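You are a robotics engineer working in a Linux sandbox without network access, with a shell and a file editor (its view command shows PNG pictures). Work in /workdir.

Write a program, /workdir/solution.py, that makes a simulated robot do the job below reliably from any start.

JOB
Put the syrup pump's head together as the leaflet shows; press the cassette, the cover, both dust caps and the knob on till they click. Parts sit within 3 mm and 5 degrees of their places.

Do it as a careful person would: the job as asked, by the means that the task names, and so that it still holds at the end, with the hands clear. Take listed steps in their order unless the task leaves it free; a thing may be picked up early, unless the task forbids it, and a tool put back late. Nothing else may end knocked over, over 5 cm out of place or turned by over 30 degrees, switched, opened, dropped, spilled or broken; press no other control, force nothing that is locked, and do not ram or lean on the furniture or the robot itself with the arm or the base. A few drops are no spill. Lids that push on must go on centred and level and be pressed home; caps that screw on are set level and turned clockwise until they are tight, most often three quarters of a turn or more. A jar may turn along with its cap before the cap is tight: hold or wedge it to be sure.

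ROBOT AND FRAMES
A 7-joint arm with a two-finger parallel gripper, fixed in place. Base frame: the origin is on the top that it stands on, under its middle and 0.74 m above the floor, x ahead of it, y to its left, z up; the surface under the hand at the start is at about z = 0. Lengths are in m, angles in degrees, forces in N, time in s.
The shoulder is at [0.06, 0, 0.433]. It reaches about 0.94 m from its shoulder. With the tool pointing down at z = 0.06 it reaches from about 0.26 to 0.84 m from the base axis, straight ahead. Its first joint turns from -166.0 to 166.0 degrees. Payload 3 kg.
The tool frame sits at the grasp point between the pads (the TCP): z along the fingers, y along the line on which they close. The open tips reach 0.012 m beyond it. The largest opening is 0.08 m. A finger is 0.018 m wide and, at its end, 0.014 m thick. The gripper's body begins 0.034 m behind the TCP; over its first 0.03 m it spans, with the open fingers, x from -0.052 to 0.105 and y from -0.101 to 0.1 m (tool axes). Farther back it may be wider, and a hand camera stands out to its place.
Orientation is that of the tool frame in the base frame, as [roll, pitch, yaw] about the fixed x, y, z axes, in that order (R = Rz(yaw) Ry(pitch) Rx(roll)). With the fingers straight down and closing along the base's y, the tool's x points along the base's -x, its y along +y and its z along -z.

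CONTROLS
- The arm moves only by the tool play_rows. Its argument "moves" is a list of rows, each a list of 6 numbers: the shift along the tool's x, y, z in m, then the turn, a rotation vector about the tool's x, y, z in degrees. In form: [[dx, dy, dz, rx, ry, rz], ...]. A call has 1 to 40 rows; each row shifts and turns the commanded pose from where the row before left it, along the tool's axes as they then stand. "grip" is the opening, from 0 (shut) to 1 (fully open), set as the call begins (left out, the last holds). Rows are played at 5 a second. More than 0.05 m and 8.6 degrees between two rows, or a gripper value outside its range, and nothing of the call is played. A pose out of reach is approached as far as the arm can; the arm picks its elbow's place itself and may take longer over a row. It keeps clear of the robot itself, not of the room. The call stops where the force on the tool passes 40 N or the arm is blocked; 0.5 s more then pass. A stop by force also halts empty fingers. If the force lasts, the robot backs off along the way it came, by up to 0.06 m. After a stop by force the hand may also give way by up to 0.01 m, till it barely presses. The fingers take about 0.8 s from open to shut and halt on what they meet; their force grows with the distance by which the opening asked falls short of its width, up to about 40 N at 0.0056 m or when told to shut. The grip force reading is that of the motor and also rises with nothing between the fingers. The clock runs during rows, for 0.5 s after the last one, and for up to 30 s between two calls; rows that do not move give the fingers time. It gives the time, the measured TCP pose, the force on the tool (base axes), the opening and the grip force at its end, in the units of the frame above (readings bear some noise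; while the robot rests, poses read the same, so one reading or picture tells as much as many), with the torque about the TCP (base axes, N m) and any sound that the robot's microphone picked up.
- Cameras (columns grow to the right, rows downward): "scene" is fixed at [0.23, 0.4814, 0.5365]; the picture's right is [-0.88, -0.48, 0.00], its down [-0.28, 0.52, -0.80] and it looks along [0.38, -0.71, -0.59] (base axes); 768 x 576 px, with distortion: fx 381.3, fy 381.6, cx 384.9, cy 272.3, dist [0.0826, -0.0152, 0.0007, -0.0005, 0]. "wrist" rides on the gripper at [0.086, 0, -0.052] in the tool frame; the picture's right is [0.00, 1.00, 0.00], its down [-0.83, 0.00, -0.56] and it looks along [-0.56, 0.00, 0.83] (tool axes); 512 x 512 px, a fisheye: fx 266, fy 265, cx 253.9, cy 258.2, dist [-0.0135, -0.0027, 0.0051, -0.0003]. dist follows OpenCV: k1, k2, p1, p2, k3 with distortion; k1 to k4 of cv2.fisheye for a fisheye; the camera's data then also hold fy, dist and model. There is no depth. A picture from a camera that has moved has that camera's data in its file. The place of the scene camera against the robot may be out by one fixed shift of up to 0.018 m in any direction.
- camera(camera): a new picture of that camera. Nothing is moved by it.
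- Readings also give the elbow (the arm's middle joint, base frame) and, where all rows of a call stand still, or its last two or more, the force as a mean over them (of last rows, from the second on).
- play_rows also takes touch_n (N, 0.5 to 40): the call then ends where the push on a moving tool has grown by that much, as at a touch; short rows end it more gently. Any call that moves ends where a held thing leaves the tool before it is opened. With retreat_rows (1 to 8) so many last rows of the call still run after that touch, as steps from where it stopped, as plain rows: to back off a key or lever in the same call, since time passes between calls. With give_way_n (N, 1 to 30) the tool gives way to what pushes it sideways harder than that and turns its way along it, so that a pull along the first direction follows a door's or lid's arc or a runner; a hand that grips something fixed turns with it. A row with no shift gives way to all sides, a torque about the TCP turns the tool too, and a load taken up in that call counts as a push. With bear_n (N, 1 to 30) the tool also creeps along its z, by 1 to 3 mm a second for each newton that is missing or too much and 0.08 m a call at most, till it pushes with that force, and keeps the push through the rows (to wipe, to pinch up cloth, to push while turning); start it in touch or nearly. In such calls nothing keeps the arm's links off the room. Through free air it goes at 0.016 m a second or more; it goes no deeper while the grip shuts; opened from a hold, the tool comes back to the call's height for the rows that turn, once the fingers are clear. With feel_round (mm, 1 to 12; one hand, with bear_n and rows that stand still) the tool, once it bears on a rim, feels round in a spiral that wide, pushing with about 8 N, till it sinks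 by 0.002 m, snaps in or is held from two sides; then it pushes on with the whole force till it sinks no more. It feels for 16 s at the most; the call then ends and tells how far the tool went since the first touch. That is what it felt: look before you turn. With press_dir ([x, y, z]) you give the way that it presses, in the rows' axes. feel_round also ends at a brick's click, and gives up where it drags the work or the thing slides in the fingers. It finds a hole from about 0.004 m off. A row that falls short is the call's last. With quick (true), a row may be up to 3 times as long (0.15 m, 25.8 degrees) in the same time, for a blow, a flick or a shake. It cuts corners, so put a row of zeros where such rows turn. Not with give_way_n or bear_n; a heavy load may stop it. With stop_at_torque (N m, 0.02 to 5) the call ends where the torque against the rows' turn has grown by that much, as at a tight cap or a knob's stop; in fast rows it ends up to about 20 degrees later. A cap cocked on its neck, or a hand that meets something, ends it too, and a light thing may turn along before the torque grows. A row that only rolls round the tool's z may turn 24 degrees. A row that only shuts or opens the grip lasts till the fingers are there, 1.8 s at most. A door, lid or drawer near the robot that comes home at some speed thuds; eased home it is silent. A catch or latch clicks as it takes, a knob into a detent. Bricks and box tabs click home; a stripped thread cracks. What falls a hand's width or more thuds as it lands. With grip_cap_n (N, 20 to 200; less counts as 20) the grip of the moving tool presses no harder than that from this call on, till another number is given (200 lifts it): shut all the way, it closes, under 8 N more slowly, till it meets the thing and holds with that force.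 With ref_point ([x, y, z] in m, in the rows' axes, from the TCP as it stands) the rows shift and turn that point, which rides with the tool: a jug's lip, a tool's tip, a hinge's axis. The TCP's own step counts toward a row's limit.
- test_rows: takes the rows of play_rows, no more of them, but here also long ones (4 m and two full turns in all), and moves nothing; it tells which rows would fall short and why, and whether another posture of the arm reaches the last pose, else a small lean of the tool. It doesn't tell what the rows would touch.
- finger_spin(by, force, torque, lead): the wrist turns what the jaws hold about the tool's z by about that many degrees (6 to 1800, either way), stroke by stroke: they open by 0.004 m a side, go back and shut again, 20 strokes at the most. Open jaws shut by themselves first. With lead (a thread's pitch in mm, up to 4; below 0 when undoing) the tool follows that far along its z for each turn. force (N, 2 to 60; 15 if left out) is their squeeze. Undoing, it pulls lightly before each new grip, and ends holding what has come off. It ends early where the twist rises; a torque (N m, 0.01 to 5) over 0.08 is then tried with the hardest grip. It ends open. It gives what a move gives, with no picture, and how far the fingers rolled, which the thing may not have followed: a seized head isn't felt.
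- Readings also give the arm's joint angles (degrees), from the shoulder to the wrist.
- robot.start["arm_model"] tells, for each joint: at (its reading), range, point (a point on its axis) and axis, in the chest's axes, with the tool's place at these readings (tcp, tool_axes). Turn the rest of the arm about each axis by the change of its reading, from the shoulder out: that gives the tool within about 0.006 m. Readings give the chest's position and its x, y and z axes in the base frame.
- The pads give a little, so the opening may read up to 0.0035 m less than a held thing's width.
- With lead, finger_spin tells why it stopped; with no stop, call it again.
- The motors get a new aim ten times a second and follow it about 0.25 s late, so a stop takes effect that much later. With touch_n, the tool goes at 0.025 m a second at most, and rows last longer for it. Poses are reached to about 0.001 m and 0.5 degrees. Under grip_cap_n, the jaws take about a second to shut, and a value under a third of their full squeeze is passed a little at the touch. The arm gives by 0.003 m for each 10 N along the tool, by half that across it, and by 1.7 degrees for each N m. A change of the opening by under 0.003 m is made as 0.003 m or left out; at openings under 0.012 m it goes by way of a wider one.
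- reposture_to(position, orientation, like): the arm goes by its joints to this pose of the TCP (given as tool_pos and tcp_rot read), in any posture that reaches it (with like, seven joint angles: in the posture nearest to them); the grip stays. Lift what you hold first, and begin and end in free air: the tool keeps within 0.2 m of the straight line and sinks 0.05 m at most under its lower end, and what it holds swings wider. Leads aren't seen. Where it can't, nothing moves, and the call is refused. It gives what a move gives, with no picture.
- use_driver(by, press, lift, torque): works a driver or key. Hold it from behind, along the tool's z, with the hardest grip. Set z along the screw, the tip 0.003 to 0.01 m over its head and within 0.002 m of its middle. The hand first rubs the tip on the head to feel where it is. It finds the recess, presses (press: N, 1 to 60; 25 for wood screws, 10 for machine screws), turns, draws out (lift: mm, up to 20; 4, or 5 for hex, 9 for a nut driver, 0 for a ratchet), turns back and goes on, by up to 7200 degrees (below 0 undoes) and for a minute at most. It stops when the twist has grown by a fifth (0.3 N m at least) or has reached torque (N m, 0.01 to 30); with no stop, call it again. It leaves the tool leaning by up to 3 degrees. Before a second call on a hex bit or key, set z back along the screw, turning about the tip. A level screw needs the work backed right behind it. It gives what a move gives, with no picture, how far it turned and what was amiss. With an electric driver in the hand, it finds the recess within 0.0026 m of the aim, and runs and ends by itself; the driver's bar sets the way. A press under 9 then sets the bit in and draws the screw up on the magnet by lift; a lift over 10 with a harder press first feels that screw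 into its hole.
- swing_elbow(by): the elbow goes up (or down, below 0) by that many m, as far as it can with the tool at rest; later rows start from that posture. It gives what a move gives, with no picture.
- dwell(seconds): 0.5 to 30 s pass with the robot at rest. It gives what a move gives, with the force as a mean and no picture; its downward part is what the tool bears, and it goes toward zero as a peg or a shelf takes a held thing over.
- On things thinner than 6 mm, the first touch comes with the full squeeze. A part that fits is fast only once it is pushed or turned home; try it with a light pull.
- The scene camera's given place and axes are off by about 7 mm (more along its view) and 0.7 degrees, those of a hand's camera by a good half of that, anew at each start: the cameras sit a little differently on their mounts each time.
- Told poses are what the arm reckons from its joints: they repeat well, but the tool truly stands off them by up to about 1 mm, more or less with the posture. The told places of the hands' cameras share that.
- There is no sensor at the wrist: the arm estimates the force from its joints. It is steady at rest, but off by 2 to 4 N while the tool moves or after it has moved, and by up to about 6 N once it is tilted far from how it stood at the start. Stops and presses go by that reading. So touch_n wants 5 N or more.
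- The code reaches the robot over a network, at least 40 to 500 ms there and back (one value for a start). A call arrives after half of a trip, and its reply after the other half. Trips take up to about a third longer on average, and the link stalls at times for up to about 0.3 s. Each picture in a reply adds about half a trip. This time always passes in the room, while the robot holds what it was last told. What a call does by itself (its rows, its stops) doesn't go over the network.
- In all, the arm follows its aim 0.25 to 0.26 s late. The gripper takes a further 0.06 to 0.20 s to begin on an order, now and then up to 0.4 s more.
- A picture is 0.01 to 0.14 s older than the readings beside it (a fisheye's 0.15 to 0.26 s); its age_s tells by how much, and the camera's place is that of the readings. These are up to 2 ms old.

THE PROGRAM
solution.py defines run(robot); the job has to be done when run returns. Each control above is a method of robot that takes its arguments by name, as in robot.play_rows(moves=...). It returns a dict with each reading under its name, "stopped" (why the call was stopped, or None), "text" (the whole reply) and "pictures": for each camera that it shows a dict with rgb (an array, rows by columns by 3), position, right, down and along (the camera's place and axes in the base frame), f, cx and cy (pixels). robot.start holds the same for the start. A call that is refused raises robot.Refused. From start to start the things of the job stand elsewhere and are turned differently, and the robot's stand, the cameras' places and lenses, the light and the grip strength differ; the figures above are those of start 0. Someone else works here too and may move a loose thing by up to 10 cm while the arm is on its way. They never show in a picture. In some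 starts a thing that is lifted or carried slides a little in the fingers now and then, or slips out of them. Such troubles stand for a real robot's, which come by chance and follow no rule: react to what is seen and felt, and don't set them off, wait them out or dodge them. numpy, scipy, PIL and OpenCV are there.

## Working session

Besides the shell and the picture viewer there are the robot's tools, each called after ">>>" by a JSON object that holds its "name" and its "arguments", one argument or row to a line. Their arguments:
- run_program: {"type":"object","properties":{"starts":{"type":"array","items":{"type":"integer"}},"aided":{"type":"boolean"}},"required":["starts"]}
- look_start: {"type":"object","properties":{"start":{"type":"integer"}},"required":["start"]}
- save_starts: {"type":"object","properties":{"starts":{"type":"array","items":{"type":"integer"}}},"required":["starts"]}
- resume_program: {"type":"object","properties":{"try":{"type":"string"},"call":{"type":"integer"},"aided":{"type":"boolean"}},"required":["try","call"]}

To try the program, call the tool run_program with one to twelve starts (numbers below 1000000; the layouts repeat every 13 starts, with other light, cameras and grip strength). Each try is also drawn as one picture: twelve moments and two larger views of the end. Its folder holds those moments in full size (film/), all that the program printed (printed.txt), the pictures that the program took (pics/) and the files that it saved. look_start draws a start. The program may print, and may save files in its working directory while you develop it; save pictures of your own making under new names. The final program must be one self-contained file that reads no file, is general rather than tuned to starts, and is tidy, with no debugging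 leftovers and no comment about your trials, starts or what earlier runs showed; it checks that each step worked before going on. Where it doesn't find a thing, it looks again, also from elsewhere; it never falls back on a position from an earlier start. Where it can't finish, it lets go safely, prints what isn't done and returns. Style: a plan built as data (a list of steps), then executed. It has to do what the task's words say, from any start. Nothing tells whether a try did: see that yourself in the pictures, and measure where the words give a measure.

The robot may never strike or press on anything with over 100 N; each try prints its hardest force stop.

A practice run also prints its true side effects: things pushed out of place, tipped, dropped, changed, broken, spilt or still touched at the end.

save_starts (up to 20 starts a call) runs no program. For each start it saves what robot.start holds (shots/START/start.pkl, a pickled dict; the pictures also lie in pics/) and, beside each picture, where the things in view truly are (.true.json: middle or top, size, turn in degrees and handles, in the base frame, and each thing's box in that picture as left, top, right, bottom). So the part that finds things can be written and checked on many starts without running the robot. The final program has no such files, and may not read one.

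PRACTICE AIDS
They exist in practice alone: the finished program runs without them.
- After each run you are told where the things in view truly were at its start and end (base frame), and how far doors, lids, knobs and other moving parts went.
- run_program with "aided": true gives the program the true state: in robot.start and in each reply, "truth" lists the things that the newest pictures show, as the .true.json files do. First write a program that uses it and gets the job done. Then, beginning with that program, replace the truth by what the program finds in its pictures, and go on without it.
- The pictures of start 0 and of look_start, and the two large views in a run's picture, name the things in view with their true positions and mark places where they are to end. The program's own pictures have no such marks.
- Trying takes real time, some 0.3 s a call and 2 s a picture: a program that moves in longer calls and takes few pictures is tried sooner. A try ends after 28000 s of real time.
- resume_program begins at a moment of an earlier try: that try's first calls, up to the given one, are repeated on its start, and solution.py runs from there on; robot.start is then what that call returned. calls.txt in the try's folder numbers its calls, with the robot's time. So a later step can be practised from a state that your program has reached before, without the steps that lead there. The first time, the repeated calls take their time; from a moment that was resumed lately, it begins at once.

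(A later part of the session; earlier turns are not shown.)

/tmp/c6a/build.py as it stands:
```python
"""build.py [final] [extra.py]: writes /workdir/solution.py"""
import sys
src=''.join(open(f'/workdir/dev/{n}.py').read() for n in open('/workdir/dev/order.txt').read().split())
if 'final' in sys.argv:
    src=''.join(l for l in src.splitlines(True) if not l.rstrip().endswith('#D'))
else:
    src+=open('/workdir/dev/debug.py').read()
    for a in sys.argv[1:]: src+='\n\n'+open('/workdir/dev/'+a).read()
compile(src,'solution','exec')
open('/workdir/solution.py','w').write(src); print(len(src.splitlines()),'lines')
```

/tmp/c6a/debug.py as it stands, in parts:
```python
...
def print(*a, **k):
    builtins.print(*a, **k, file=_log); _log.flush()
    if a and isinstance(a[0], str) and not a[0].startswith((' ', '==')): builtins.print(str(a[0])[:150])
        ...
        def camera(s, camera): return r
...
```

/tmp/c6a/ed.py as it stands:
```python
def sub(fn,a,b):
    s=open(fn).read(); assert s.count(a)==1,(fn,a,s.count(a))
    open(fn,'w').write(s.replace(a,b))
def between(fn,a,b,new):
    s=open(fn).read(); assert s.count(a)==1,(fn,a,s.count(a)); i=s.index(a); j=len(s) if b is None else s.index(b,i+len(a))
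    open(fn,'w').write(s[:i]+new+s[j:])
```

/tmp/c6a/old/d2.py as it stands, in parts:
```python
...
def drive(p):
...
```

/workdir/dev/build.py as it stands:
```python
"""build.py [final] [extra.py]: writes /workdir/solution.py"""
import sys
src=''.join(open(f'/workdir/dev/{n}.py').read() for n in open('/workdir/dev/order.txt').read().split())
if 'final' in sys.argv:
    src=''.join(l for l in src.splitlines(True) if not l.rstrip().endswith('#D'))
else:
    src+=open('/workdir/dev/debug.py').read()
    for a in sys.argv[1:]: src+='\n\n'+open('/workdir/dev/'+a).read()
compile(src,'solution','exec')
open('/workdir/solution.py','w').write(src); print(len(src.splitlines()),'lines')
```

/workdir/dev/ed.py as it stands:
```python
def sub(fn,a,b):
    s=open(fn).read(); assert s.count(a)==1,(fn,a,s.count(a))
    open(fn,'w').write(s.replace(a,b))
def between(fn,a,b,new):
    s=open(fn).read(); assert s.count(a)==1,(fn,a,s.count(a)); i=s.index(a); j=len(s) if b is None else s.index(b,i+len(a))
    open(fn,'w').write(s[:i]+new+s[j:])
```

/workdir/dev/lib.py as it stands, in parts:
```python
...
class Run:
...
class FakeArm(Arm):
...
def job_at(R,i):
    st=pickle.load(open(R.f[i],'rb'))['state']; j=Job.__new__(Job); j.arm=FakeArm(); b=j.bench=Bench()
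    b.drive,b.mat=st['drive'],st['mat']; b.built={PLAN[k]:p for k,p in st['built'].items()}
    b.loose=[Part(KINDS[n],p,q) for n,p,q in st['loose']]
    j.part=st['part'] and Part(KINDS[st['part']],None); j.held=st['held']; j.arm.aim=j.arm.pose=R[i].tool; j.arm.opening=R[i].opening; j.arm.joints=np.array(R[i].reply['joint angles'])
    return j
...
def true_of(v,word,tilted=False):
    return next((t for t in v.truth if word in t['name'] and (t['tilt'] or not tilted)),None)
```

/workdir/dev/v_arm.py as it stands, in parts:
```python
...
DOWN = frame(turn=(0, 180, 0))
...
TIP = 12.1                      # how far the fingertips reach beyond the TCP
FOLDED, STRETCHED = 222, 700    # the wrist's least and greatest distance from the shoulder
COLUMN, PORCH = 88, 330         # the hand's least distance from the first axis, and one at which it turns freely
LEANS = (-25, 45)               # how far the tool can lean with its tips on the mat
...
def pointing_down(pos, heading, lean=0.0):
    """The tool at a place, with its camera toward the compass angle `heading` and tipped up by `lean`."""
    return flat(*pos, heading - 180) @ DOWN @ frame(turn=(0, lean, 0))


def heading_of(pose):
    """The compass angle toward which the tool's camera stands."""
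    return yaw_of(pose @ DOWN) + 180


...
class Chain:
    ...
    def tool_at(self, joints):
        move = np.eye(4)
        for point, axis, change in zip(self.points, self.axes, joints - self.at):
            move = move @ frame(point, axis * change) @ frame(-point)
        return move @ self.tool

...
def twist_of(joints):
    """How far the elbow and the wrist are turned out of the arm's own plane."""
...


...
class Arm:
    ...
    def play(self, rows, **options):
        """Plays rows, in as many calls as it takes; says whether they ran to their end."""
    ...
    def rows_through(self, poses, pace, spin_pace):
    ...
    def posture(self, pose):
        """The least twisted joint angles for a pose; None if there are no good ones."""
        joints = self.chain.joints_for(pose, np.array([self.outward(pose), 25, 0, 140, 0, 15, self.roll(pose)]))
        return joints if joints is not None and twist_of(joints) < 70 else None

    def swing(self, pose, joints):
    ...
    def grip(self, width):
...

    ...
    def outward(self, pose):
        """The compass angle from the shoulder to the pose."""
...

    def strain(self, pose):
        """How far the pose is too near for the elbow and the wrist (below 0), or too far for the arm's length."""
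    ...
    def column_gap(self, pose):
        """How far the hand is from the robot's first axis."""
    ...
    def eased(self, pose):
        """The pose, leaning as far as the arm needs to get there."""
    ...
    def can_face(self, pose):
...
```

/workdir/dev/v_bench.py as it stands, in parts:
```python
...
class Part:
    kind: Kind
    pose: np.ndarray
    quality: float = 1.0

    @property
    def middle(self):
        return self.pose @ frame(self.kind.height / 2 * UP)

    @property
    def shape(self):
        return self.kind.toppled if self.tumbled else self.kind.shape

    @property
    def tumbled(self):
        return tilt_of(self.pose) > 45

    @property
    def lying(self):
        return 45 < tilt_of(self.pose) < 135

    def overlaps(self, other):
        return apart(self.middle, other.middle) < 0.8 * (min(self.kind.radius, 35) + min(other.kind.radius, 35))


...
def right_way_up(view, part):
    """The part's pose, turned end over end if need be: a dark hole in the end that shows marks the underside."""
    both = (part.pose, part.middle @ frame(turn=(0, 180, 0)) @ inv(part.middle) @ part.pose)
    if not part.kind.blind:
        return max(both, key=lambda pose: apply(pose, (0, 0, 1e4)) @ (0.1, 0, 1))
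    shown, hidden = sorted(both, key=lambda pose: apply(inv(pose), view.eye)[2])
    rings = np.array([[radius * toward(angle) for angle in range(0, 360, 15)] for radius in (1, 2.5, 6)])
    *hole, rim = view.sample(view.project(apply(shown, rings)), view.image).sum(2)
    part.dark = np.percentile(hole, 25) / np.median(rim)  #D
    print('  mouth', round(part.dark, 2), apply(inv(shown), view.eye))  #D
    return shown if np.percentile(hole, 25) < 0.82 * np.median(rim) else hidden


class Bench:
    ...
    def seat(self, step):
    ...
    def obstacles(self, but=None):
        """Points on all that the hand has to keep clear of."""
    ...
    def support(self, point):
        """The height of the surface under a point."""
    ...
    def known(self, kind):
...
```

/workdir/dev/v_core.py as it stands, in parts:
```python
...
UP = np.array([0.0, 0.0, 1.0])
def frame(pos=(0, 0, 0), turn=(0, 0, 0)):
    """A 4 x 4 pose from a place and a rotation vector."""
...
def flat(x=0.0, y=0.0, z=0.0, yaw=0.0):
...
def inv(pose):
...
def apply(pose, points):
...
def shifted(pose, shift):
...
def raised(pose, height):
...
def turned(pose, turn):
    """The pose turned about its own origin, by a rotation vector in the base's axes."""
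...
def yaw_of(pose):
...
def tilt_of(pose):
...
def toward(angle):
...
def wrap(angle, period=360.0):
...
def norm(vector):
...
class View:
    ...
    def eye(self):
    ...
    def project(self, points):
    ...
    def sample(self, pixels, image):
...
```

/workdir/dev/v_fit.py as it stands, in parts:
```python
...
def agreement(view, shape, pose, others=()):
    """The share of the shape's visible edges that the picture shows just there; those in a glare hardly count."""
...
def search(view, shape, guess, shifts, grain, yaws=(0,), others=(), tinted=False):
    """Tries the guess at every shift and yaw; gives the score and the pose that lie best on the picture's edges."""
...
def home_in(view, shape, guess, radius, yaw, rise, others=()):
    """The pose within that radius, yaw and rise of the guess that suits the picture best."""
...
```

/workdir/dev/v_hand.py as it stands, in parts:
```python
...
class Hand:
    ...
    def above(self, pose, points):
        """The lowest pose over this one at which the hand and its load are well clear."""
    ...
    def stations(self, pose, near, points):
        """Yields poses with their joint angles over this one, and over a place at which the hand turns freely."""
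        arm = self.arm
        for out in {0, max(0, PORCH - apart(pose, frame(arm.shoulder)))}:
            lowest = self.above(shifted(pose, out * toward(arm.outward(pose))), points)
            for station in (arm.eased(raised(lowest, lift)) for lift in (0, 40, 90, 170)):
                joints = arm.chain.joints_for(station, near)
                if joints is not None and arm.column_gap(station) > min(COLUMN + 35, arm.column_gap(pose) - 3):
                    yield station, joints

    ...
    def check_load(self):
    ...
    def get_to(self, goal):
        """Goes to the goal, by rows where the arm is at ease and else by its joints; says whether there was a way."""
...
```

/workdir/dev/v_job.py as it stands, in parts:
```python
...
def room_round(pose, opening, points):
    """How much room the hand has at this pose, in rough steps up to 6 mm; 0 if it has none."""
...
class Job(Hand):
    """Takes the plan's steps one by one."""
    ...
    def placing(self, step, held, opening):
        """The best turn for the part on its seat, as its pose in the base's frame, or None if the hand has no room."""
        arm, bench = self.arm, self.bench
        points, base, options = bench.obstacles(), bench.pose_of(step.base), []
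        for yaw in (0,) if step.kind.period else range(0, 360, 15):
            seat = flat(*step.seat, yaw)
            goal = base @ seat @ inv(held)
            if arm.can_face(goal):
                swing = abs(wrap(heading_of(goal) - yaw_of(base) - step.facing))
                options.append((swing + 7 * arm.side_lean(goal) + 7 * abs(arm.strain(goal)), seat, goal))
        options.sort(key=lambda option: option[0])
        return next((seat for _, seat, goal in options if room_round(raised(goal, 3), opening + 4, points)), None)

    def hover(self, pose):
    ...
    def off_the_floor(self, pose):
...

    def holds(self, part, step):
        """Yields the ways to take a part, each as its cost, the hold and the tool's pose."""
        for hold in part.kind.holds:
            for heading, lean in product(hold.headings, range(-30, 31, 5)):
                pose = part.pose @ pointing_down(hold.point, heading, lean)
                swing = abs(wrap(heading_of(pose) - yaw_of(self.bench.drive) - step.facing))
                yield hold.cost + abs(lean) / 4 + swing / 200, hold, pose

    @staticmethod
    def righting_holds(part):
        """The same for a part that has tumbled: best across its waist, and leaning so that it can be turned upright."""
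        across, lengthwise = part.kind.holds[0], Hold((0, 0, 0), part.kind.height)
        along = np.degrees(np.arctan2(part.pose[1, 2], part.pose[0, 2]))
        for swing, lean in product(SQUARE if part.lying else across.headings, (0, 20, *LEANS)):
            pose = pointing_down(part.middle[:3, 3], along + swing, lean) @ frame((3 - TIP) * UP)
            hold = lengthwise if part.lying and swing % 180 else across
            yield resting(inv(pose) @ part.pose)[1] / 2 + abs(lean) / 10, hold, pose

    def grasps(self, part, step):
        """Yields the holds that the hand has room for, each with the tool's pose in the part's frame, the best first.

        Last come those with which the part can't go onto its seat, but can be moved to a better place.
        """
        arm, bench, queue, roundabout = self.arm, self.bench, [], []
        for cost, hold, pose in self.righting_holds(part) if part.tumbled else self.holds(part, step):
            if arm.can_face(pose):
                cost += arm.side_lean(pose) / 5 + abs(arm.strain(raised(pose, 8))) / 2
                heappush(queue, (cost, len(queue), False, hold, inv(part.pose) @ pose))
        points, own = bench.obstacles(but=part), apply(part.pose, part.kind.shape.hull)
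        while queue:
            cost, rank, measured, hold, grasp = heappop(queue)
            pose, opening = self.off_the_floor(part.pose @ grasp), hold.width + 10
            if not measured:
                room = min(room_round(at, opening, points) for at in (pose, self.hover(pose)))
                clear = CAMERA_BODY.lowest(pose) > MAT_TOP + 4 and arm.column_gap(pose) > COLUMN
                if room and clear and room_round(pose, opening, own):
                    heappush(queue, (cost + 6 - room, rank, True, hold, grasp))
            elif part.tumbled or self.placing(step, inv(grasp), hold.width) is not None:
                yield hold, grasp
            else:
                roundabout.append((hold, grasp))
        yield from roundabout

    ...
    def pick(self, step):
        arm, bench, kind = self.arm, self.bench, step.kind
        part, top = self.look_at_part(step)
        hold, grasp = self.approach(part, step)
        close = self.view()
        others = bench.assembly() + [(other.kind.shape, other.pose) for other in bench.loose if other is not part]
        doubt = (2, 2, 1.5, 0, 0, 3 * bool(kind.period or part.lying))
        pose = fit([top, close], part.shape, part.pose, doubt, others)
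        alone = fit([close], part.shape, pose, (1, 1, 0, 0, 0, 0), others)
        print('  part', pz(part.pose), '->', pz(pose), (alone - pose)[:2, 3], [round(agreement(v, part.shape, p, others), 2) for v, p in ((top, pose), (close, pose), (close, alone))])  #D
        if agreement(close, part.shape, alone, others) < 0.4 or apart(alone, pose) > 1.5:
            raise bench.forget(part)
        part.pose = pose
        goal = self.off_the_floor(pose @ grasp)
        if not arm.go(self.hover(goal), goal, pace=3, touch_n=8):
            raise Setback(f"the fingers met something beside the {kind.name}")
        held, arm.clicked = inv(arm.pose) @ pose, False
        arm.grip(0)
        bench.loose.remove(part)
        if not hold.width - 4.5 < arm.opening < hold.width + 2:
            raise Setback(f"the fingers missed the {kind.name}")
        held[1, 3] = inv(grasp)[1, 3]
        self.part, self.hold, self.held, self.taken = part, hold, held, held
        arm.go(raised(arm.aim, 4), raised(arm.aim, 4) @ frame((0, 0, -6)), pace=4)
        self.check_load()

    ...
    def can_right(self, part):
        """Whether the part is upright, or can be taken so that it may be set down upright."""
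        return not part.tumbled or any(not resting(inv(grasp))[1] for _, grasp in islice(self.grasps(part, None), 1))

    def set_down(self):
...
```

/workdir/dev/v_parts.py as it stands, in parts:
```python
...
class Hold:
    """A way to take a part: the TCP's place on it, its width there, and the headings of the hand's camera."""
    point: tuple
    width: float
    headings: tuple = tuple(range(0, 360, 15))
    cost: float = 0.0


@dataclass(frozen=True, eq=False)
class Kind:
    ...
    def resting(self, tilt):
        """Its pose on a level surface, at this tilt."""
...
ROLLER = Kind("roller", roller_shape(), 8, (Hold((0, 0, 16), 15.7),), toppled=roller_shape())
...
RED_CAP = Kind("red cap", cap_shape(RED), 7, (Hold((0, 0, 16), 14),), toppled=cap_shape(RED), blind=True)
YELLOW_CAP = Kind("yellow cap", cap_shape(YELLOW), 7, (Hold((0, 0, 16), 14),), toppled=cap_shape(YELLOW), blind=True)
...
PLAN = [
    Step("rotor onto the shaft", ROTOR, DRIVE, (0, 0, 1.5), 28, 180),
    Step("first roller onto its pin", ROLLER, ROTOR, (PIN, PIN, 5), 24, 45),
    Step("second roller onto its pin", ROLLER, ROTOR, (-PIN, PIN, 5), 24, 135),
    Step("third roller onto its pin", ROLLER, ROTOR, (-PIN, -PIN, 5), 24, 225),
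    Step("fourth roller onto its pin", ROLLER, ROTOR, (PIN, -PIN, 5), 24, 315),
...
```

```bash
cd /workdir/dev; cat > brief.sh <<'EOF'
#!/bin/bash
# brief.sh run : steps, grasps, setbacks only
grep -v '^  cal\|^  case\|swung.*\] $\|^   \. \|^  way [1-9]\|^   view\|^  loose\|^  base\|^  gap\|^  part\|kept$\|^  seated\|pressed True\|^  drive' /workdir/runs/$1/log.txt | sed 's/\.00//g; s/  grasp (.* yaw/ g/; s/ onto.*//' | cut -c1-${2:-110} | awk '/^==/{printf "\n%s:", $0; next} {printf " %s;", $0}'; echo
EOF
chmod +x brief.sh; ./brief.sh 027_start115
```

```text
== finding the parts:
== rotor:  g 0 tilt 0);
== knock roller:  g 103.71 tilt 45);
== first roller:  g -90 tilt 15);
== second roller:  g -45 tilt 0);
== third roller:  g 15 tilt 0);
== knock roller:  g 180 tilt 45);
== fourth roller:  g 150 tilt 0);
== star plate over the pins:  g -0 tilt 0);
== cassette:  g -180 tilt 5);
== cover:  g 15 tilt 20);
== knock red cap:  g 13.71 tilt 45);  g -1.29 tilt 45);  g 28.71 tilt 45);  g -16.29 tilt 45);  g -31.29 tilt 45);   refused (376.06 94.76 82.44 yaw 150 tilt 45) [102.16  65.19 -39.3  164.87  15.19 -28.56 -84.46];  g -46.29 tilt 45);   swung [106.  60. -43. 162.  13.  -9. -75.] OTHER;   refused (285.17 71.31 42.44 yaw 135 tilt 45) [112.87  64.68 -31.16 167.49   9.96 -14.16 -54.44];  g -106.29 tilt 45);
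== red cap:   mouth 0.9 [-97.24   2.35 -79.65];  g 0 tilt 65);   mouth 0.99 [  17.18   -5.49 -124.04];  g 15 tilt 0);
== knock yellow cap:  g -31.29 tilt 45);  g -46.29 tilt 45);   refused (339.56 72.55 42.32 yaw 135 tilt 45) [104.33  67.25 -35.34 162.63  10.97 -16.25 -64.51];  g -106.29 tilt 45);
== invert yellow cap:   mouth 0.88 [ 29.72 -93.38 -76.91];  g -73.72 tilt 65);
== yellow cap:   mouth 0.09 [-15.58   9.72 -88.55];  g -96.92 tilt 155);   mouth 0.8 [-97.72  -2.63 -85.91];  g -180 tilt 65);   mouth 0.11 [-10.61 -16.03 -88.18];  g -15 tilt 155);   mouth 0.9 [-94.32 -25.48 -84.72];  g -14.87 tilt 65);   mouth 1.05 [  0.95  18.51 -88.65];  g -90 tilt 0);
== knock knob:  g -121.29 tilt 45);
== knob:   mouth 1.05 [ 97.33   3.45 -74.24];  g 180 tilt 65);   mouth 0.99 [-12.19  13.09 -91.49];  g -135 tilt 0);
```

```bash
cd /workdir/dev; cat > t.py <<'EOF'
import lib
from lib import *
import re
a=FakeArm(); c=a.chain
print(c.points.round())
def pts(q):
    move=np.eye(4); out=[]
    for point,axis,change in zip(c.points,c.axes,q-c.at):
        out.append(apply(move,point)); move=move@frame(point,axis*change)@frame(-point)
    return np.array(out)
rows=[]
for run in ('027_start115','026_start114','025_start114','023_start106','022_start112'):
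    for l in open(f'/workdir/runs/{run}/log.txt'):
        if l.startswith(('  swung','  refused')):
            q=np.array([float(x) for x in re.search(r'\[(.*)\]',l).group(1).split()])
            P=pts(q); w=P[5]; rows.append((norm(w[:2]-(60,0)),w[2],a.column_gap(c.tool_at(q)),'REF' if 'refused' in l else 'OTHER' if 'OTHER' in l else 'ok',q.round().astype(int).tolist()))
for r in sorted(rows)[:14]: print(np.round(r[:3]),r[3:])
print()
for r in sorted(rows,key=lambda r:r[1])[:6]: print(np.round(r[:3]),r[3:])
print()
for r in [r for r in sorted(rows,key=lambda r:r[2]) if r[3]=='ok'][:6]+sorted([r for r in rows if r[3]=='REF'],key=lambda r:-r[2])[:6]: print(np.round(r[:3]),r[3:])
# mouth
lib.print=lambda *a,**k:None
for run in ('026_start114','027_start115'):
  R=Run('/workdir/runs/'+run); res=[]
  for i in range(len(R)):
    if not R[i].fisheye or not any(w in R.f[i] for w in ('red','yellow','knob')): continue
    j=job_at(R,i)
    for w,kind in (('red',RED_CAP),('yellow',YELLOW_CAP)):
        t=true_of(R[i],w,True)
        if not t or t['tilt']!=90 or j.part: continue
        p=np.array(t['centre'])*1000
        if norm(p-R[i].eye)>160 or p[2]>20: continue
        P=flat(*p[:2],17.2,t['yaw']+90)@frame(turn=(0,90,0))@frame((0,0,-8)); P=home_in(R[i],kind.shape,P,2,3,0.3)
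        part=Part(kind,P); both=(part.pose, part.middle @ frame(turn=(0, 180, 0)) @ inv(part.middle) @ part.pose)
        shown,hid=sorted(both,key=lambda pose: apply(inv(pose),R[i].eye)[2]); e=apply(inv(shown),R[i].eye)
        if -e[2]/norm(e)<0.4 or agreement(R[i],kind.shape,P)<0.7: continue
        rings=np.array([[r*toward(x) for x in range(0,360,15)] for r in (1,2.5,6)])
        *hole,rim=R[i].sample(R[i].project(apply(shown,rings)),R[i].image).sum(2)
        res.append((i,w[0],int(shown is P),round(float(np.percentile(hole,25)/np.median(rim)),2),round(float(np.percentile(hole,25)/np.percentile(rim,30)),2)))
  print(res)
EOF
python3 t.py
```

```text
[[  60.   -0.  433.]
 [  60.   -0.  433.]
 [  -0.   75.  734.]
 [  49.   14.  759.]
 [ 236. -221.  506.]
 [ 236. -221.  506.]
 [ 291. -290.  399.]]
[138. 225. 120.] ('REF', [113, 65, -31, 167, 10, -14, -54])
[144. 269. 126.] ('ok', [63, 36, -16, 173, 26, -20, -122])
[145. 263. 102.] ('ok', [67, 40, -22, 172, 8, -15, -100])
[147. 272. 130.] ('ok', [54, 37, -23, 173, 14, -19, -13])
[160. 269. 143.] ('ok', [25, 33, 0, 171, 0, -23, -125])
[160. 269. 132.] ('ok', [3, 33, 3, 171, -2, -22, -76])
[163. 279. 109.] ('ok', [14, 30, -8, 172, 1, 8, -188])
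[165. 281. 132.] ('ok', [31, 29, 0, 172, 0, -17, -13])
[165. 281. 127.] ('ok', [19, 29, 0, 172, 0, -15, 2])
[165. 282. 133.] ('ok', [40, 29, -7, 172, 1, 1, -191])
[167. 267. 156.] ('ok', [21, 33, 0, 170, 0, -23, -129])
[167. 284. 137.] ('ok', [28, 28, -1, 172, 0, 2, -182])
[167. 284. 121.] ('ok', [4, 28, 0, 172, 0, -11, 4])
[170. 287. 128.] ('ok', [31, 27, 0, 172, 0, -12, -12])

[448. 189. 486.] ('ok', [67, 74, -47, 117, 3, -1, -89])
[448. 189. 486.] ('ok', [67, 74, -47, 117, 3, -1, -89])
[437. 207. 485.] ('ok', [64, 71, -48, 121, 5, -4, -96])
[171. 215. 173.] ('REF', [104, 67, -35, 163, 11, -16, -65])
[447. 218. 476.] ('ok', [5, 49, 4, 120, 0, -7, -7])
[459. 223. 477.] ('ok', [44, 55, -29, 118, -2, 3, 75])

[195. 335.  86.] ('ok', [-13, 12, 4, 173, 7, 40, -148])
[173. 290.  88.] ('ok', [-16, 26, 5, 172, 0, 5, -84])
[198. 329.  88.] ('ok', [-13, 14, 4, 172, 7, 39, -148])
[177. 296.  88.] ('ok', [-14, 24, 4, 172, 0, 8, -80])
[182. 303.  89.] ('ok', [-11, 22, 3, 172, 0, 11, -75])
[192. 329.  90.] ('ok', [-24, 14, 10, 173, 12, 32, -152])
[175. 235. 222.] ('REF', [102, 65, -39, 165, 15, -29, -84])
[176. 235. 222.] ('REF', [103, 65, -39, 165, 15, -28, -84])
[171. 215. 173.] ('REF', [104, 67, -35, 163, 11, -16, -65])
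[138. 225. 120.] ('REF', [113, 65, -31, 167, 10, -14, -54])
[173. 292.  90.] ('REF', [-13, 25, 3, 172, 0, 6, -90])
[173. 292.  90.] ('REF', [-13, 25, 3, 172, 0, 6, -90])
[(29, 'r', 1, 1.01, 1.09), (30, 'r', 1, 0.91, 1.1), (35, 'r', 0, 0.26, 0.29), (36, 'r', 0, 0.21, 0.25), (37, 'r', 0, 0.22, 0.24), (40, 'r', 1, 1.05, 1.17), (40, 'y', 1, 0.89, 1.04), (41, 'y', 1, 0.92, 1.19), (42, 'y', 0, 0.74, 0.79), (43, 'r', 1, 1.06, 1.13), (43, 'y', 1, 0.89, 1.05), (44, 'y', 0, 0.48, 0.5), (48, 'y', 0, 0.43, 0.51), (49, 'y', 0, 0.49, 0.59), (50, 'y', 0, 0.46, 0.56), (51, 'y', 0, 0.21, 0.26)]
[(87, 'r', 0, 0.9, 0.99), (88, 'r', 0, 0.94, 1.23), (101, 'y', 0, 0.87, 1.02), (102, 'y', 1, 0.44, 0.46), (105, 'y', 0, 0.8, 0.96), (106, 'y', 1, 0.29, 0.41), (109, 'y', 0, 0.89, 1.06), (110, 'y', 0, 0.9, 1.2)]
```

```bash
cd /workdir/dev; cat > t.py <<'EOF'
from ed import *
sub('v_bench.py','''    part.dark = np.percentile(hole, 25) / np.median(rim)  #D
''','''    part.dark = np.percentile(hole, 25) / np.percentile(rim, 30)  #D
''')
sub('v_bench.py','0.82 * np.median(rim)','0.87 * np.percentile(rim, 30)')
sub('v_arm.py','''        return joints if joints is not None and twist_of(joints) < 70 else None
''','''        good = joints is not None and max(twist_of(joints), abs(joints[0] - self.outward(pose))) < 72
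        return joints if good else None
''')
sub('v_arm.py','COLUMN, PORCH = 88, 330 ','COLUMN, PORCH = 95, 330 ')
s=open('v_hand.py').read().replace('COLUMN + 35','COLUMN + 30'); open('v_hand.py','w').write(s)
EOF
python3 t.py; python3 build.py; mkdir -p old/c7b; cp v_*.py old/c7b/
```

```text
1747 lines
```

>>> {"name": "run_program", "arguments": {
  "starts": [112,113,110,104,107,5],
  "aided": true
}}

```text
start 112: the program ran to its end; ended at 636 s after 405 calls; force stops 1, the hardest at 40 N; side effects: none; picture: runs/028_start112/film.png
truly, at the start (base frame, m): pump drive middle [0.469, -0.069, 0.063], turned 179.0 degrees; pump rotor middle [0.644, -0.072, 0.027], turned 179.0 degrees; pump roller middle [0.742, 0.035, 0.019], turned 89.0 degrees; pump roller middle [0.687, 0.037, 0.019], turned 89.0 degrees; pump roller middle [0.632, 0.038, 0.019], turned 89.0 degrees; pump roller middle [0.577, 0.039, 0.019], turned 89.0 degrees; star plate middle [0.739, -0.075, 0.021], turned 179.0 degrees; tube cassette middle [0.264, -0.066, 0.035], turned 179.0 degrees; clear pump cover middle [0.207, 0.072, 0.023], turned 89.0 degrees; red dust cap middle [0.297, 0.07, 0.019], turned 89.0 degrees; yellow dust cap middle [0.352, 0.069, 0.019], turned 89.0 degrees; speed knob middle [0.432, 0.067, 0.019], turned 89.0 degrees; green parts board middle [0.471, -0.009, 0.01], turned 179.0 degrees
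truly, at the end (base frame, m): pump drive middle [0.47, -0.069, 0.063], turned 179.0 degrees; pump rotor middle [0.491, -0.081, 0.091], turned 180.0 degrees; pump roller middle [0.477, -0.095, 0.088], turned 89.0 degrees; pump roller middle [0.477, -0.067, 0.088], turned 44.0 degrees; pump roller middle [0.505, -0.068, 0.088], turned -135.0 degrees; star plate middle [0.491, -0.082, 0.099], turned 179.0 degrees; tube cassette middle [0.491, -0.073, 0.097], turned 179.0 degrees; clear pump cover middle [0.491, -0.081, 0.117], turned -136.0 degrees; red dust cap middle [0.524, -0.031, 0.12], turned 88.0 degrees; yellow dust cap middle [0.461, -0.03, 0.119], turned 89.0 degrees; speed knob middle [0.4, -0.031, 0.081], turned 179.0 degrees; green parts board middle [0.471, -0.009, 0.01], turned 179.0 degrees; dosing pump leaflet middle [0.135, -0.298, 0.133], turned -175.0 degrees

start 113: the program ran to its end; ended at 689 s after 444 calls; force stops 0; side effects: none; picture: runs/028_start113/film.png
truly, at the start (base frame, m): pump drive middle [0.3, -0.414, 0.063], turned 135.0 degrees; pump rotor middle [0.424, -0.537, 0.027], turned 135.0 degrees; pump roller middle [0.569, -0.527, 0.019], turned 45.0 degrees; pump roller middle [0.53, -0.488, 0.019], turned 45.0 degrees; pump roller middle [0.491, -0.449, 0.019], turned 45.0 degrees; pump roller middle [0.452, -0.41, 0.019], turned 45.0 degrees; star plate middle [0.491, -0.605, 0.021], turned 135.0 degrees; tube cassette middle [0.154, -0.27, 0.035], turned 135.0 degrees; clear pump cover middle [0.209, -0.131, 0.023], turned 45.0 degrees; red dust cap middle [0.272, -0.195, 0.019], turned 45.0 degrees; yellow dust cap middle [0.311, -0.233, 0.019], turned 45.0 degrees; speed knob middle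 [0.368, -0.29, 0.019], turned 45.0 degrees; dosing pump leaflet middle [-0.1, -0.36, 0.133], turned 146.0 degrees; three line pump unit middle [-0.081, -0.689, 0.03], turned -45.0 degrees
truly, at the end (base frame, m): pump drive middle [0.301, -0.414, 0.063], turned 135.0 degrees; pump rotor middle [0.308, -0.438, 0.091], turned 135.0 degrees; pump roller middle [0.308, -0.418, 0.088], turned 48.0 degrees; pump roller middle [0.328, -0.438, 0.088], turned 89.0 degrees; pump roller middle [0.288, -0.438, 0.088], turned 0.0 degrees; star plate middle [0.308, -0.438, 0.099], turned 135.0 degrees; tube cassette middle [0.313, -0.432, 0.097], turned 135.0 degrees; clear pump cover middle [0.308, -0.438, 0.117], turned 135.0 degrees; red dust cap middle [0.366, -0.424, 0.12], turned 104.0 degrees; yellow dust cap middle [0.322, -0.38, 0.12], turned 44.0 degrees; speed knob middle [0.277, -0.339, 0.081], turned 121.0 degrees; green parts board middle [0.343, -0.371, 0.01], turned 135.0 degrees; dosing pump leaflet middle [-0.1, -0.36, 0.133], turned 146.0 degrees

start 110: the program ran to its end; ended at 644 s after 406 calls; force stops 0; side effects: none; picture: runs/028_start110/film.png
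truly, at the start (base frame, m): pump drive middle [0.301, -0.414, 0.063], turned 135.0 degrees; pump rotor middle [0.424, -0.537, 0.027], turned 135.0 degrees; pump roller middle [0.569, -0.527, 0.019], turned 45.0 degrees; pump roller middle [0.53, -0.488, 0.019], turned 45.0 degrees; pump roller middle [0.491, -0.449, 0.019], turned 45.0 degrees; pump roller middle [0.453, -0.41, 0.019], turned 45.0 degrees; star plate middle [0.491, -0.605, 0.021], turned 135.0 degrees; tube cassette middle [0.154, -0.27, 0.035], turned 135.0 degrees; clear pump cover middle [0.209, -0.131, 0.023], turned 45.0 degrees; red dust cap middle [0.272, -0.194, 0.019], turned 45.0 degrees; yellow dust cap middle [0.311, -0.233, 0.019], turned 45.0 degrees; speed knob middle [0.368, -0.29, 0.019], turned 45.0 degrees; green parts board middle [0.343, -0.371, 0.01], turned 135.0 degrees
truly, at the end (base frame, m): pump drive middle [0.301, -0.414, 0.063], turned 135.0 degrees; pump rotor middle [0.308, -0.438, 0.091], turned 136.0 degrees; pump roller middle [0.328, -0.437, 0.088], turned 32.0 degrees; pump roller middle [0.308, -0.418, 0.088], turned 50.0 degrees; pump roller middle [0.309, -0.458, 0.088], turned -1.0 degrees; pump roller middle [0.288, -0.438, 0.088], turned -2.0 degrees; star plate middle [0.308, -0.437, 0.099], turned 136.0 degrees; tube cassette middle [0.313, -0.432, 0.097], turned 135.0 degrees; clear pump cover middle [0.308, -0.438, 0.117], turned 135.0 degrees; red dust cap middle [0.366, -0.424, 0.12], turned 105.0 degrees; yellow dust cap middle [0.322, -0.38, 0.12], turned 44.0 degrees; speed knob middle [0.277, -0.339, 0.081], turned 142.0 degrees; green parts board middle [0.343, -0.371, 0.01], turned 135.0 degrees; dosing pump leaflet middle [-0.078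, -0.364, 0.133], turned 136.0 degrees

start 104: the program ran to its end; ended at 628 s after 346 calls; force stops 0; side effects: none; picture: runs/028_start104/film.png
truly, at the start (base frame, m): pump drive middle [0.457, -0.07, 0.063], turned 179.0 degrees; pump rotor middle [0.632, -0.074, 0.027], turned 179.0 degrees; pump roller middle [0.729, 0.034, 0.019], turned 89.0 degrees; pump roller middle [0.675, 0.035, 0.019], turned 89.0 degrees; pump roller middle [0.62, 0.036, 0.019], turned 89.0 degrees; pump roller middle [0.565, 0.037, 0.019], turned 89.0 degrees; star plate middle [0.727, -0.076, 0.021], turned 179.0 degrees; tube cassette middle [0.252, -0.068, 0.035], turned 179.0 degrees; clear pump cover middle [0.195, 0.071, 0.023], turned 89.0 degrees; red dust cap middle [0.285, 0.069, 0.019], turned 89.0 degrees; yellow dust cap middle [0.34, 0.067, 0.019], turned 89.0 degrees; speed knob middle [0.42, 0.066, 0.019], turned 89.0 degrees; dosing pump leaflet middle [0.228, -0.306, 0.133], turned -178.0 degrees; green parts board middle [0.458, -0.01, 0.01], turned 179.0 degrees
truly, at the end (base frame, m): pump drive middle [0.457, -0.07, 0.063], turned 179.0 degrees; pump rotor middle [0.479, -0.083, 0.091], turned 179.0 degrees; pump roller middle [0.494, -0.069, 0.088], turned -106.0 degrees; pump roller middle [0.466, -0.069, 0.088], turned 27.0 degrees; pump roller middle [0.493, -0.097, 0.088], turned 44.0 degrees; pump roller middle [0.465, -0.097, 0.088], turned 42.0 degrees; star plate middle [0.479, -0.083, 0.099], turned -180.0 degrees; tube cassette middle [0.479, -0.075, 0.097], turned 179.0 degrees; clear pump cover middle [0.479, -0.083, 0.117], turned 58.0 degrees; red dust cap middle [0.367, 0.02, 0.017], turned 154.0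 degrees; yellow dust cap middle [0.34, 0.067, 0.019], turned 89.0 degrees; speed knob middle [0.42, 0.066, 0.019], turned 89.0 degrees; green parts board middle [0.458, -0.01, 0.01], turned 179.0 degrees; dosing pump leaflet middle [0.228, -0.306, 0.133], turned -178.0 degrees
third roller onto its pin: the roller is not where it was
red cap onto the red port: the red cap slipped out of the fingers
red cap onto the red port: the hand has no room round the red cap
red cap onto the red port: the hand has no room round the red cap
red cap onto the red port: the hand has no room round the red cap
red cap onto the red port: the hand has no room round the red cap
red cap onto the red port: the hand has no room round the red cap
red cap onto the red port: the hand has no room round the red cap
red cap onto the red port: the hand has no room round the red cap
Stopped: gave up after 8 tries. Not done: red cap onto the red port; yellow cap onto the yellow port; knob onto the spindle

start 107: the program ran to its end; ended at 784 s after 418 calls; force stops 1, the hardest at 40 N; side effects: none; picture: runs/028_start107/film.png
truly, at the start (base frame, m): pump drive middle [0.461, -0.075, 0.063], turned 180.0 degrees; pump rotor middle [0.636, -0.076, 0.027], turned 180.0 degrees; pump roller middle [0.732, 0.033, 0.019], turned 90.0 degrees; pump roller middle [0.677, 0.034, 0.019], turned 90.0 degrees; pump roller middle [0.622, 0.034, 0.019], turned 90.0 degrees; pump roller middle [0.567, 0.034, 0.019], turned 90.0 degrees; star plate middle [0.731, -0.077, 0.021], turned 180.0 degrees; tube cassette middle [0.256, -0.075, 0.035], turned 180.0 degrees; clear pump cover middle [0.197, 0.062, 0.023], turned 90.0 degrees; red dust cap middle [0.287, 0.062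, 0.019], turned 90.0 degrees; yellow dust cap middle [0.342, 0.061, 0.019], turned 90.0 degrees; speed knob middle [0.422, 0.061, 0.019], turned 90.0 degrees; green parts board middle [0.461, -0.015, 0.01], turned 180.0 degrees
truly, at the end (base frame, m): pump drive middle [0.461, -0.075, 0.063], turned 180.0 degrees; pump rotor middle [0.483, -0.087, 0.091], turned 180.0 degrees; pump roller middle [0.469, -0.072, 0.088], turned 91.0 degrees; pump roller middle [0.497, -0.072, 0.088], turned 75.0 degrees; pump roller middle [0.469, -0.1, 0.088], turned 43.0 degrees; star plate middle [0.483, -0.086, 0.099], turned 179.0 degrees; tube cassette middle [0.483, -0.079, 0.097], turned 180.0 degrees; clear pump cover middle [0.483, -0.087, 0.117], turned 45.0 degrees; red dust cap middle [0.515, -0.036, 0.12], turned 89.0 degrees; yellow dust cap middle [0.453, -0.035, 0.12], turned 90.0 degrees; speed knob middle [0.391, -0.038, 0.081], turned 165.0 degrees; green parts board middle [0.461, -0.015, 0.01], turned 180.0 degrees; dosing pump leaflet middle [0.137, -0.323, 0.133], turned -175.0 degrees

start 5: the program ran to its end; ended at 785 s after 433 calls; force stops 0; side effects: none; picture: runs/028_start5/film.png
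truly, at the start (base frame, m): pump drive middle [0.499, -0.112, 0.063], turned 179.0 degrees; pump rotor middle [0.674, -0.115, 0.027], turned 179.0 degrees; pump roller middle [0.771, -0.007, 0.019], turned 89.0 degrees; pump roller middle [0.716, -0.006, 0.019], turned 89.0 degrees; pump roller middle [0.661, -0.005, 0.019], turned 89.0 degrees; pump roller middle [0.606, -0.004, 0.019], turned 89.0 degrees; star plate middle [0.769, -0.117, 0.021], turned 179.0 degrees; tube cassette middle [0.294, -0.111, 0.035], turned 179.0 degrees; clear pump cover middle [0.236, 0.027, 0.023], turned 89.0 degrees; red dust cap middle [0.326, 0.026, 0.019], turned 89.0 degrees; yellow dust cap middle [0.381, 0.025, 0.019], turned 89.0 degrees; speed knob middle [0.461, 0.023, 0.019], turned 89.0 degrees; green parts board middle [0.5, -0.052, 0.01], turned 179.0 degrees
truly, at the end (base frame, m): pump drive middle [0.499, -0.112, 0.063], turned 179.0 degrees; pump rotor middle [0.521, -0.125, 0.091], turned 178.0 degrees; pump roller middle [0.508, -0.111, 0.088], turned 88.0 degrees; pump roller middle [0.536, -0.112, 0.088], turned 131.0 degrees; pump roller middle [0.507, -0.139, 0.088], turned 42.0 degrees; star plate middle [0.521, -0.125, 0.099], turned 178.0 degrees; tube cassette middle [0.521, -0.117, 0.097], turned 179.0 degrees; clear pump cover middle [0.521, -0.125, 0.117], turned -121.0 degrees; red dust cap middle [0.553, -0.074, 0.119], turned 145.0 degrees; yellow dust cap middle [0.491, -0.073, 0.12], turned 90.0 degrees; speed knob middle [0.43, -0.075, 0.081], turned 165.0 degrees; green parts board middle [0.5, -0.052, 0.01], turned 179.0 degrees
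```

```bash
cd /workdir/dev; f=../runs/028_start104/log.txt; n=$(grep -n "slipped" $f | head -1 | cut -d: -f1); sed -n "$((n-12)),$((n+22))p" $f | grep -v swung | cut -c1-200
cat > t.py <<'EOF'
import lib
from lib import *
R=Run('/workdir/runs/028_start104'); i=len(R)-1
cv2.imwrite('/workdir/m1.png',R[i].rgb[...,::-1])
j=job_at(R,i); part=j.bench.known(RED_CAP)[0]; pts=j.bench.obstacles(but=part)
for cost,hold,pose in j.righting_holds(part):
    p=j.off_the_floor(pose)
    print(round(cost),hold.width,round(heading_of(pose)),round(tilt_of(pose@DOWN)),j.arm.can_face(pose),[room_round(a,hold.width+o,pts) for o in (10,4) for a in (p,j.hover(p))],j.arm.posture(p) is not None, round(j.arm.strain(p)))
EOF
python3 t.py
```

```text
   . t554.0 p[287.1  69.3  54.7] e[0. 0. 0.] r[0. 0. 0.] F[0.1 0.7 0. ] o24.0 J[19, 33, -4, 170, -8, -18, -170]
   . t555.4 p[287.1  69.9  49.3] e[ 0.1  0.2 -0.4] r[-0.1  0.2  0.3] F[-0.7  0.2  1.2] o24.0 J[20, 34, -4, 169, -8, -18, -170]
   view 84
  part (284.92 69.19 9.75 yaw 178.53 tilt 0.00) -> (284.88 69.08 10.16 yaw 178.53 tilt 0.00) [ 0.01 -0.19] [0.95, 0.94, 0.96]
   . t559.2 p[284.8  69.2  26.1] e[-0.1  0.1 -0.1] r[-0.1  0.2 -0.2] F[-1.9  0.8  1.1] o24.0 J[18, 40, -1, 167, -2, -22, -174]
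   . t561.2 p[284.7  69.1  26.1] e[-0.2  0.  -0.1] r[-0.1  0.2 -0.2] F[-1.9  1.   1.1] o13.2 J[18, 40, -1, 167, -2, -22, -174]
   . t563.0 p[285.6  69.6  35.8] e[ 0.2  0.4 -0.3] r[-0.1  0.2 -0.2] F[-1.1  1.  -1.1] o13.2 J[18, 38, -1, 168, -3, -20, -174]
   . t564.6 p[284.7  69.3  51.5] e[-0.7  0.1  0.4] r[-0.1  0.2 -0.2] F[-1.1  1.3 -1.2] o13.2 J[18, 34, -2, 170, -3, -18, -174]
  way 3 to (495.52 -126.18 170.04 yaw -76.84 tilt 5.20)
   . t568.5 p[401.1  14.8 116.5] e[0. 0. 0.] r[0. 0. 0.] F[-0.5  1.9 -0.1] o0.0 J[6, 18, -5, 162, -8, 0, -67] stopped: the held thing left the tool; the commanded pose is now the measured one
red cap onto the red port: the red cap slipped out of the fingers
== red cap onto the red port
   . t570.4 p[400.4  14.8 116.5] e[-0.7  0.   0. ] r[ 0.  -0.   0.1] F[-0.7  2.  -0.3] o6.0 J[6, 18, -5, 162, -8, 0, -67]
   . t572.4 p[399.7  14.8 146.2] e[-0.7  0.  -0.3] r[-0.  0. -0.] F[-0.6  0.2 -0.3] o6.0 J[5, 10, -4, 164, -8, 6, -67]
  way 1 to (416.36 81.13 140.00 yaw 77.00 tilt 0.00)
   . t573.7 p[416.2  81.4 140.3] e[0. 0. 0.] r[0. 0. 0.] F[-1.7 -0.3  0. ] o6.0 J[14, 14, -1, 160, 2, 6, -65]
   view 85
  loose [('knob', 421, 66, 10, 1.74), ('yellow cap', 340, 68, 10, 1.69), ('red cap', 371, 27, 17, 1.33)]
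  way 1 to (367.15 19.84 97.00 yaw -180.00 tilt 0.00)
   . t580.8 p[367.6  19.7  97.3] e[0. 0. 0.] r[0. 0. 0.] F[0.2 0.4 0.4] o6.0 J[6, 22, -7, 166, -18, -8, -162]
   view 86
  mouth 0.72 [-134.4    77.65  -33.35]
red cap onto the red port: the hand has no room round the red cap
== red cap onto the red port
   . t584.0 p[367.5  19.7  97.3] e[-0.1  0.   0. ] r[ 0.   0.  -0.1] F[0.4 0.5 0.5] o12.9 J[6, 22, -7, 166, -18, -8, -162]
   . t586.0 p[367.   19.4 127. ] e[-0.5 -0.3 -0.3] r[-0. -0.  0.] F[-0.6 -0.2 -1.2] o12.9 J[2, 14, -4, 168, -20, -2, -162]
  way 1 to (367.63 20.46 97.00 yaw -180.00 tilt 0.00)
   . t587.8 p[367.8  20.5  97. ] e[0. 0. 0.] r[0. 0. 0.] F[-0.4 -0.6  0.3] o12.9 J[6, 22, -7, 166, -19, -8, -161]
   view 87
  mouth 0.77 [-133.8    78.01  -33.52]
45 14 244 0 True [0, 0, 0, 0] True 0
47 14 244 20 True [0, 0, 0, 0] True 0
2 14 244 25 True [0, 0, 0, 0] True -3
50 14 244 45 True [0, 6, 0, 6] True 0
45 16.0 334 0 True [0, 0, 0, 0] True 0
47 16.0 334 20 True [0, 0, 0, 0] False -22
48 16.0 334 25 True [0, 0, 0, 0] True 0
50 16.0 334 45 True [0, 6, 0, 6] False -9
45 14 64 0 False [0, 0, 0, 0] True 0
47 14 64 20 False [0, 0, 0, 0] True -4
48 14 64 25 False [0, 0, 0, 0] True 0
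4 14 64 45 False [0, 0, 0, 0] False 0
45 16.0 154 0 True [0, 0, 0, 0] True 0
47 16.0 154 20 True [0, 0, 0, 0] True 0
48 16.0 154 25 True [0, 1, 0, 1] False -24
50 16.0 154 45 True [0, 0, 0, 0] True 0
```

View /workdir/m1.png

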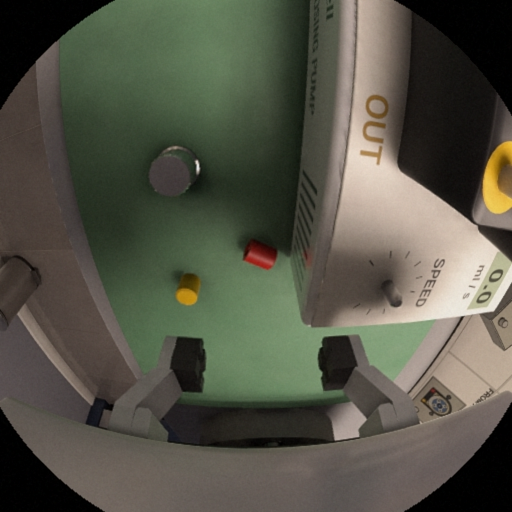

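```bash
cd /workdir/dev; for s in 112 113 110 104 107 5; do echo $s $(grep -c SLID ../runs/028_start$s/log.txt) $(grep -c "refused\|OTHER\|way 0\|no posture" ../runs/028_start$s/log.txt) $(grep SLID ../runs/028_start$s/log.txt | cut -c1-80); done; grep -h "refused\|OTHER\|way 0\|no posture" ../runs/028_start*/log.txt | sort | uniq -c | head; grep -B3 -A3 "stopped: " ../runs/028_start112/log.txt | grep -v "touch\|grown" | grep -B2 -A2 "40\b.*N\|force" | cut -c1-260 | head -12
```

```text
112 0 1
113 0 0
110 2 0 held [ 0.41 -0.19 5.14] [0.09 0.28 0.09] 0.28 0.82 SLID held [ 0. -0.29 4.87] [-0. -0. -0.] 0.4 0.83 SLID
104 0 4
107 0 0
5 1 0 held [ 0. -0.63 1.95] [ 0. -0. -0.] 0.49 1.0 SLID
      1   swung [   4.   22.    0.  166.   -0.   -8. -176.] OTHER
      3   swung [   4.   22.    0.  167.   -0.   -8. -176.] OTHER
      1   swung [-16.  16.  -0. 172.   0.  -8. -14.] OTHER
```

```bash
cd /workdir/dev; cat > t.py <<'EOF'
from ed import *
between('v_job.py','    @staticmethod\n    def righting_holds(part):','    def grasps(','''    @staticmethod
    def righting_holds(part):
        """The same for a part that has tumbled: best across its waist, and leaning so that it can be turned upright."""
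        kind = part.kind
        for swing, lean in product(range(0, 360, 15), (0, 20, 32, *LEANS)):
            skew = abs(wrap(swing, 90)) * part.lying
            width = kind.height if part.lying and abs(wrap(swing, 180)) > 45 else kind.holds[0].width
            pose = pointing_down(part.middle[:3, 3], part.course + swing, lean) @ frame((3 - TIP) * UP)
            cost = resting(inv(pose) @ part.gripped(pose))[1] / 2 + abs(lean) / 10 + skew / 2
            if skew < 45:
                yield cost, Hold((0, 0, 0), width, spare=10 + skew / 5), pose

''')
sub('v_parts.py','''    """A way to take a part: the TCP's place on it, its width there, and the headings of the hand's camera."""
''','''    """A way to take a part: the TCP's place on it, its width there, and the headings of the hand's camera.

    The fingers come down wider apart than that by `spare`.
    """
''')
sub('v_parts.py','''    cost: float = 0.0
''','''    cost: float = 0.0
    spare: float = 10.0
''')
s=open('v_job.py').read().replace('hold.width + 10','hold.width + hold.spare'); open('v_job.py','w').write(s)
sub('v_bench.py','''    def overlaps(self, other):''','''    @property
    def course(self):
        """The compass angle of its axis."""
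        return np.degrees(np.arctan2(self.pose[1, 2], self.pose[0, 2]))

    def gripped(self, tool):
        """Its pose once the fingers have shut on it: one that lies is turned square to them."""
        turn = wrap(heading_of(tool) - self.course, 90) * self.lying
        return turned(self.middle, turn * UP) @ inv(self.middle) @ self.pose

    def overlaps(self, other):''')
sub('v_job.py',"        held, arm.clicked = inv(arm.pose) @ pose, False\n","        held, arm.clicked = inv(arm.pose) @ part.gripped(arm.pose), False\n")
sub('v_job.py',"        held[1, 3] = inv(grasp)[1, 3]\n","        held[1, 3] = (inv(pose @ grasp) @ part.gripped(goal))[1, 3]\n")
sub('v_job.py',"product(hold.headings, range(-30, 31, 5))","product(hold.headings, range(-30, 46, 5))")
sub('v_job.py','''            if arm.can_face(goal):
                swing =''','''            if arm.can_face(goal) and tilt_of(goal @ DOWN) < 33:
                swing =''')
sub('v_job.py','''        return not part.tumbled or any(not resting(inv(grasp))[1] for _, grasp in islice(self.grasps(part, None), 1))
''','''        best = (part.pose @ grasp for _, grasp in islice(self.grasps(part, None), 1))
        return not part.tumbled or any(resting(inv(pose) @ part.gripped(pose))[1] == 0 for pose in best)
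''')
EOF
python3 t.py
cat > t.py <<'EOF'
import lib
from lib import *
import time
R=Run('/workdir/runs/028_start104'); i=len(R)-1
j=job_at(R,i); part=j.bench.known(RED_CAP)[0]
t=time.time()
for hold,g in j.grasps(part,None):
    p=part.pose@g; q=j.arm.posture(p); print(hold.width,round(heading_of(p)),round(tilt_of(p@DOWN)),q is not None and q.round(),resting(inv(p)@part.gripped(p)))
print(time.time()-t)
# map of graspability for lying and upright caps over the mat
j.bench.loose=[]
def ok(part):
    for hold,g in islice(j.grasps(part,PLAN[8]),20):
        p=part.pose@g
        if j.arm.posture(p) is not None and j.arm.posture(j.hover(p)) is not None: return True
    return False
d=j.bench.drive
for y in (-125,-105,-97,-91,-60,0,68,80):
    print(y,' '.join(''.join('#' if j.bench.support(apply(d,(x,y,0)))>20 else '.' if ok(Part(RED_CAP,flat(*apply(d,(x,y,0))[:2],10,c)@RED_CAP.resting(tilt))) else 'X' for tilt,c in ((0,0),(90,0),(90,45),(90,90))) for x in (200,160,140,132,100,20,-60,-86,-110)))
EOF
time python3 t.py
```

```text
14 274 32 [ 67.  52. -33. 155.   5.  -1. -59.] (np.float64(32.0), 90)
14 94 25 [ 57.  48. -28. 156.   7.  -7. 114.] (np.float64(-25.0), 90)
16.0 304 32 [ 69.  59. -29. 160.  13. -26. -85.] (0.0, 90)
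0.5626018047332764
-125 .... .... .... .... .... .... .... .... ....
-105 .... .... .... .... .... .... .... .... ....
-97 .... .... .... .... .... X... X... .... ....
-91 .... .... .... .... XXX. XXX. X... .... ....
-60 ..X. XXX. XXXX X..X #### #### #### X..X ....
0 .... XXXX XXXX X.XX #### #### #### X.XX ....
68 XXXX XXXX XXXX XXXX XXXX XXXX XXX. X... ....
80 XXXX XXXX XXXX XXXX XXXX XXXX XXXX .... ....
real	2m53.999s
user	2m53.879s
sys	0m0.060s
```

```bash
cd /workdir/dev; cat > t.py <<'EOF'
from ed import *
between('v_job.py','    def holds(self, part, step):','        kind = part.kind\n        for swing, lean','''    def holds(self, part, step):
        """Yields the ways to take an upright part, each as its cost, the hold and the tool's pose."""
        for hold in () if part.tumbled else part.kind.holds:
            for heading, lean in product(hold.headings, range(-30, 46, 5)):
                pose = part.pose @ pointing_down(hold.point, heading, lean)
                swing = abs(wrap(heading_of(pose) - yaw_of(self.bench.drive) - step.facing))
                yield hold.cost + abs(lean) / 4 + swing / 200, hold, pose

    @staticmethod
    def waist_holds(part):
        """The same for a small part, whichever way up: with the tips at its waist, best so that it can be righted."""
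''')
sub('v_job.py',"""            if skew < 45:
                yield cost, Hold""","""            if kind.toppled and skew < 45:
                yield 30 + cost, Hold""")
sub('v_job.py',"in self.righting_holds(part) if part.tumbled else self.holds(part, step):","in (*self.holds(part, step), *self.waist_holds(part)):")
EOF
python3 t.py
cat > x_drop.py <<'EOF'
_sight = Job.sight_seat
_dropped = set(); _rng = [None]
def _dsight(self, step, seat):
    """practice only: lets the part fall on its way"""
    arm = self.arm
    if _rng[0] is None: _rng[0] = np.random.default_rng(int(abs(arm.robot.start['joint angles'][0]) * 1000 + abs(self.bench.drive[0, 3]) * 100))
    rng = _rng[0]
    if step not in _dropped:
        _dropped.add(step)
        if rng.random() < (0.3 if step.kind is ROLLER else 0.8):
            pts = self.bench.obstacles(); to = (self.bench.seat(step) - arm.aim)[:3, 3] * (1, 1, 0)
            f = rng.uniform(0.0, 0.6); d = to / norm(to) * 50
            a = self.above(shifted(arm.aim, f * to), pts); b = self.above(shifted(a, d), pts)
            a = arm.eased(raised(a, b[2, 3] - a[2, 3] + rng.uniform(0, 20)))
            if self.get_to(a):
                print(f'DROP {step.kind.name} f {f:.2f} at', (arm.pose @ self.held)[:3, 3].round())
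                arm.play(arm.rows_through([shifted(arm.aim, d)], 25, 8), grip=(arm.opening + 8) / 80)
                arm.grip(0)
                self.check_load()
    return _sight(self, step, seat)
Job.sight_seat = _dsight
EOF
python3 build.py x_drop.py
```

```text
1787 lines
```

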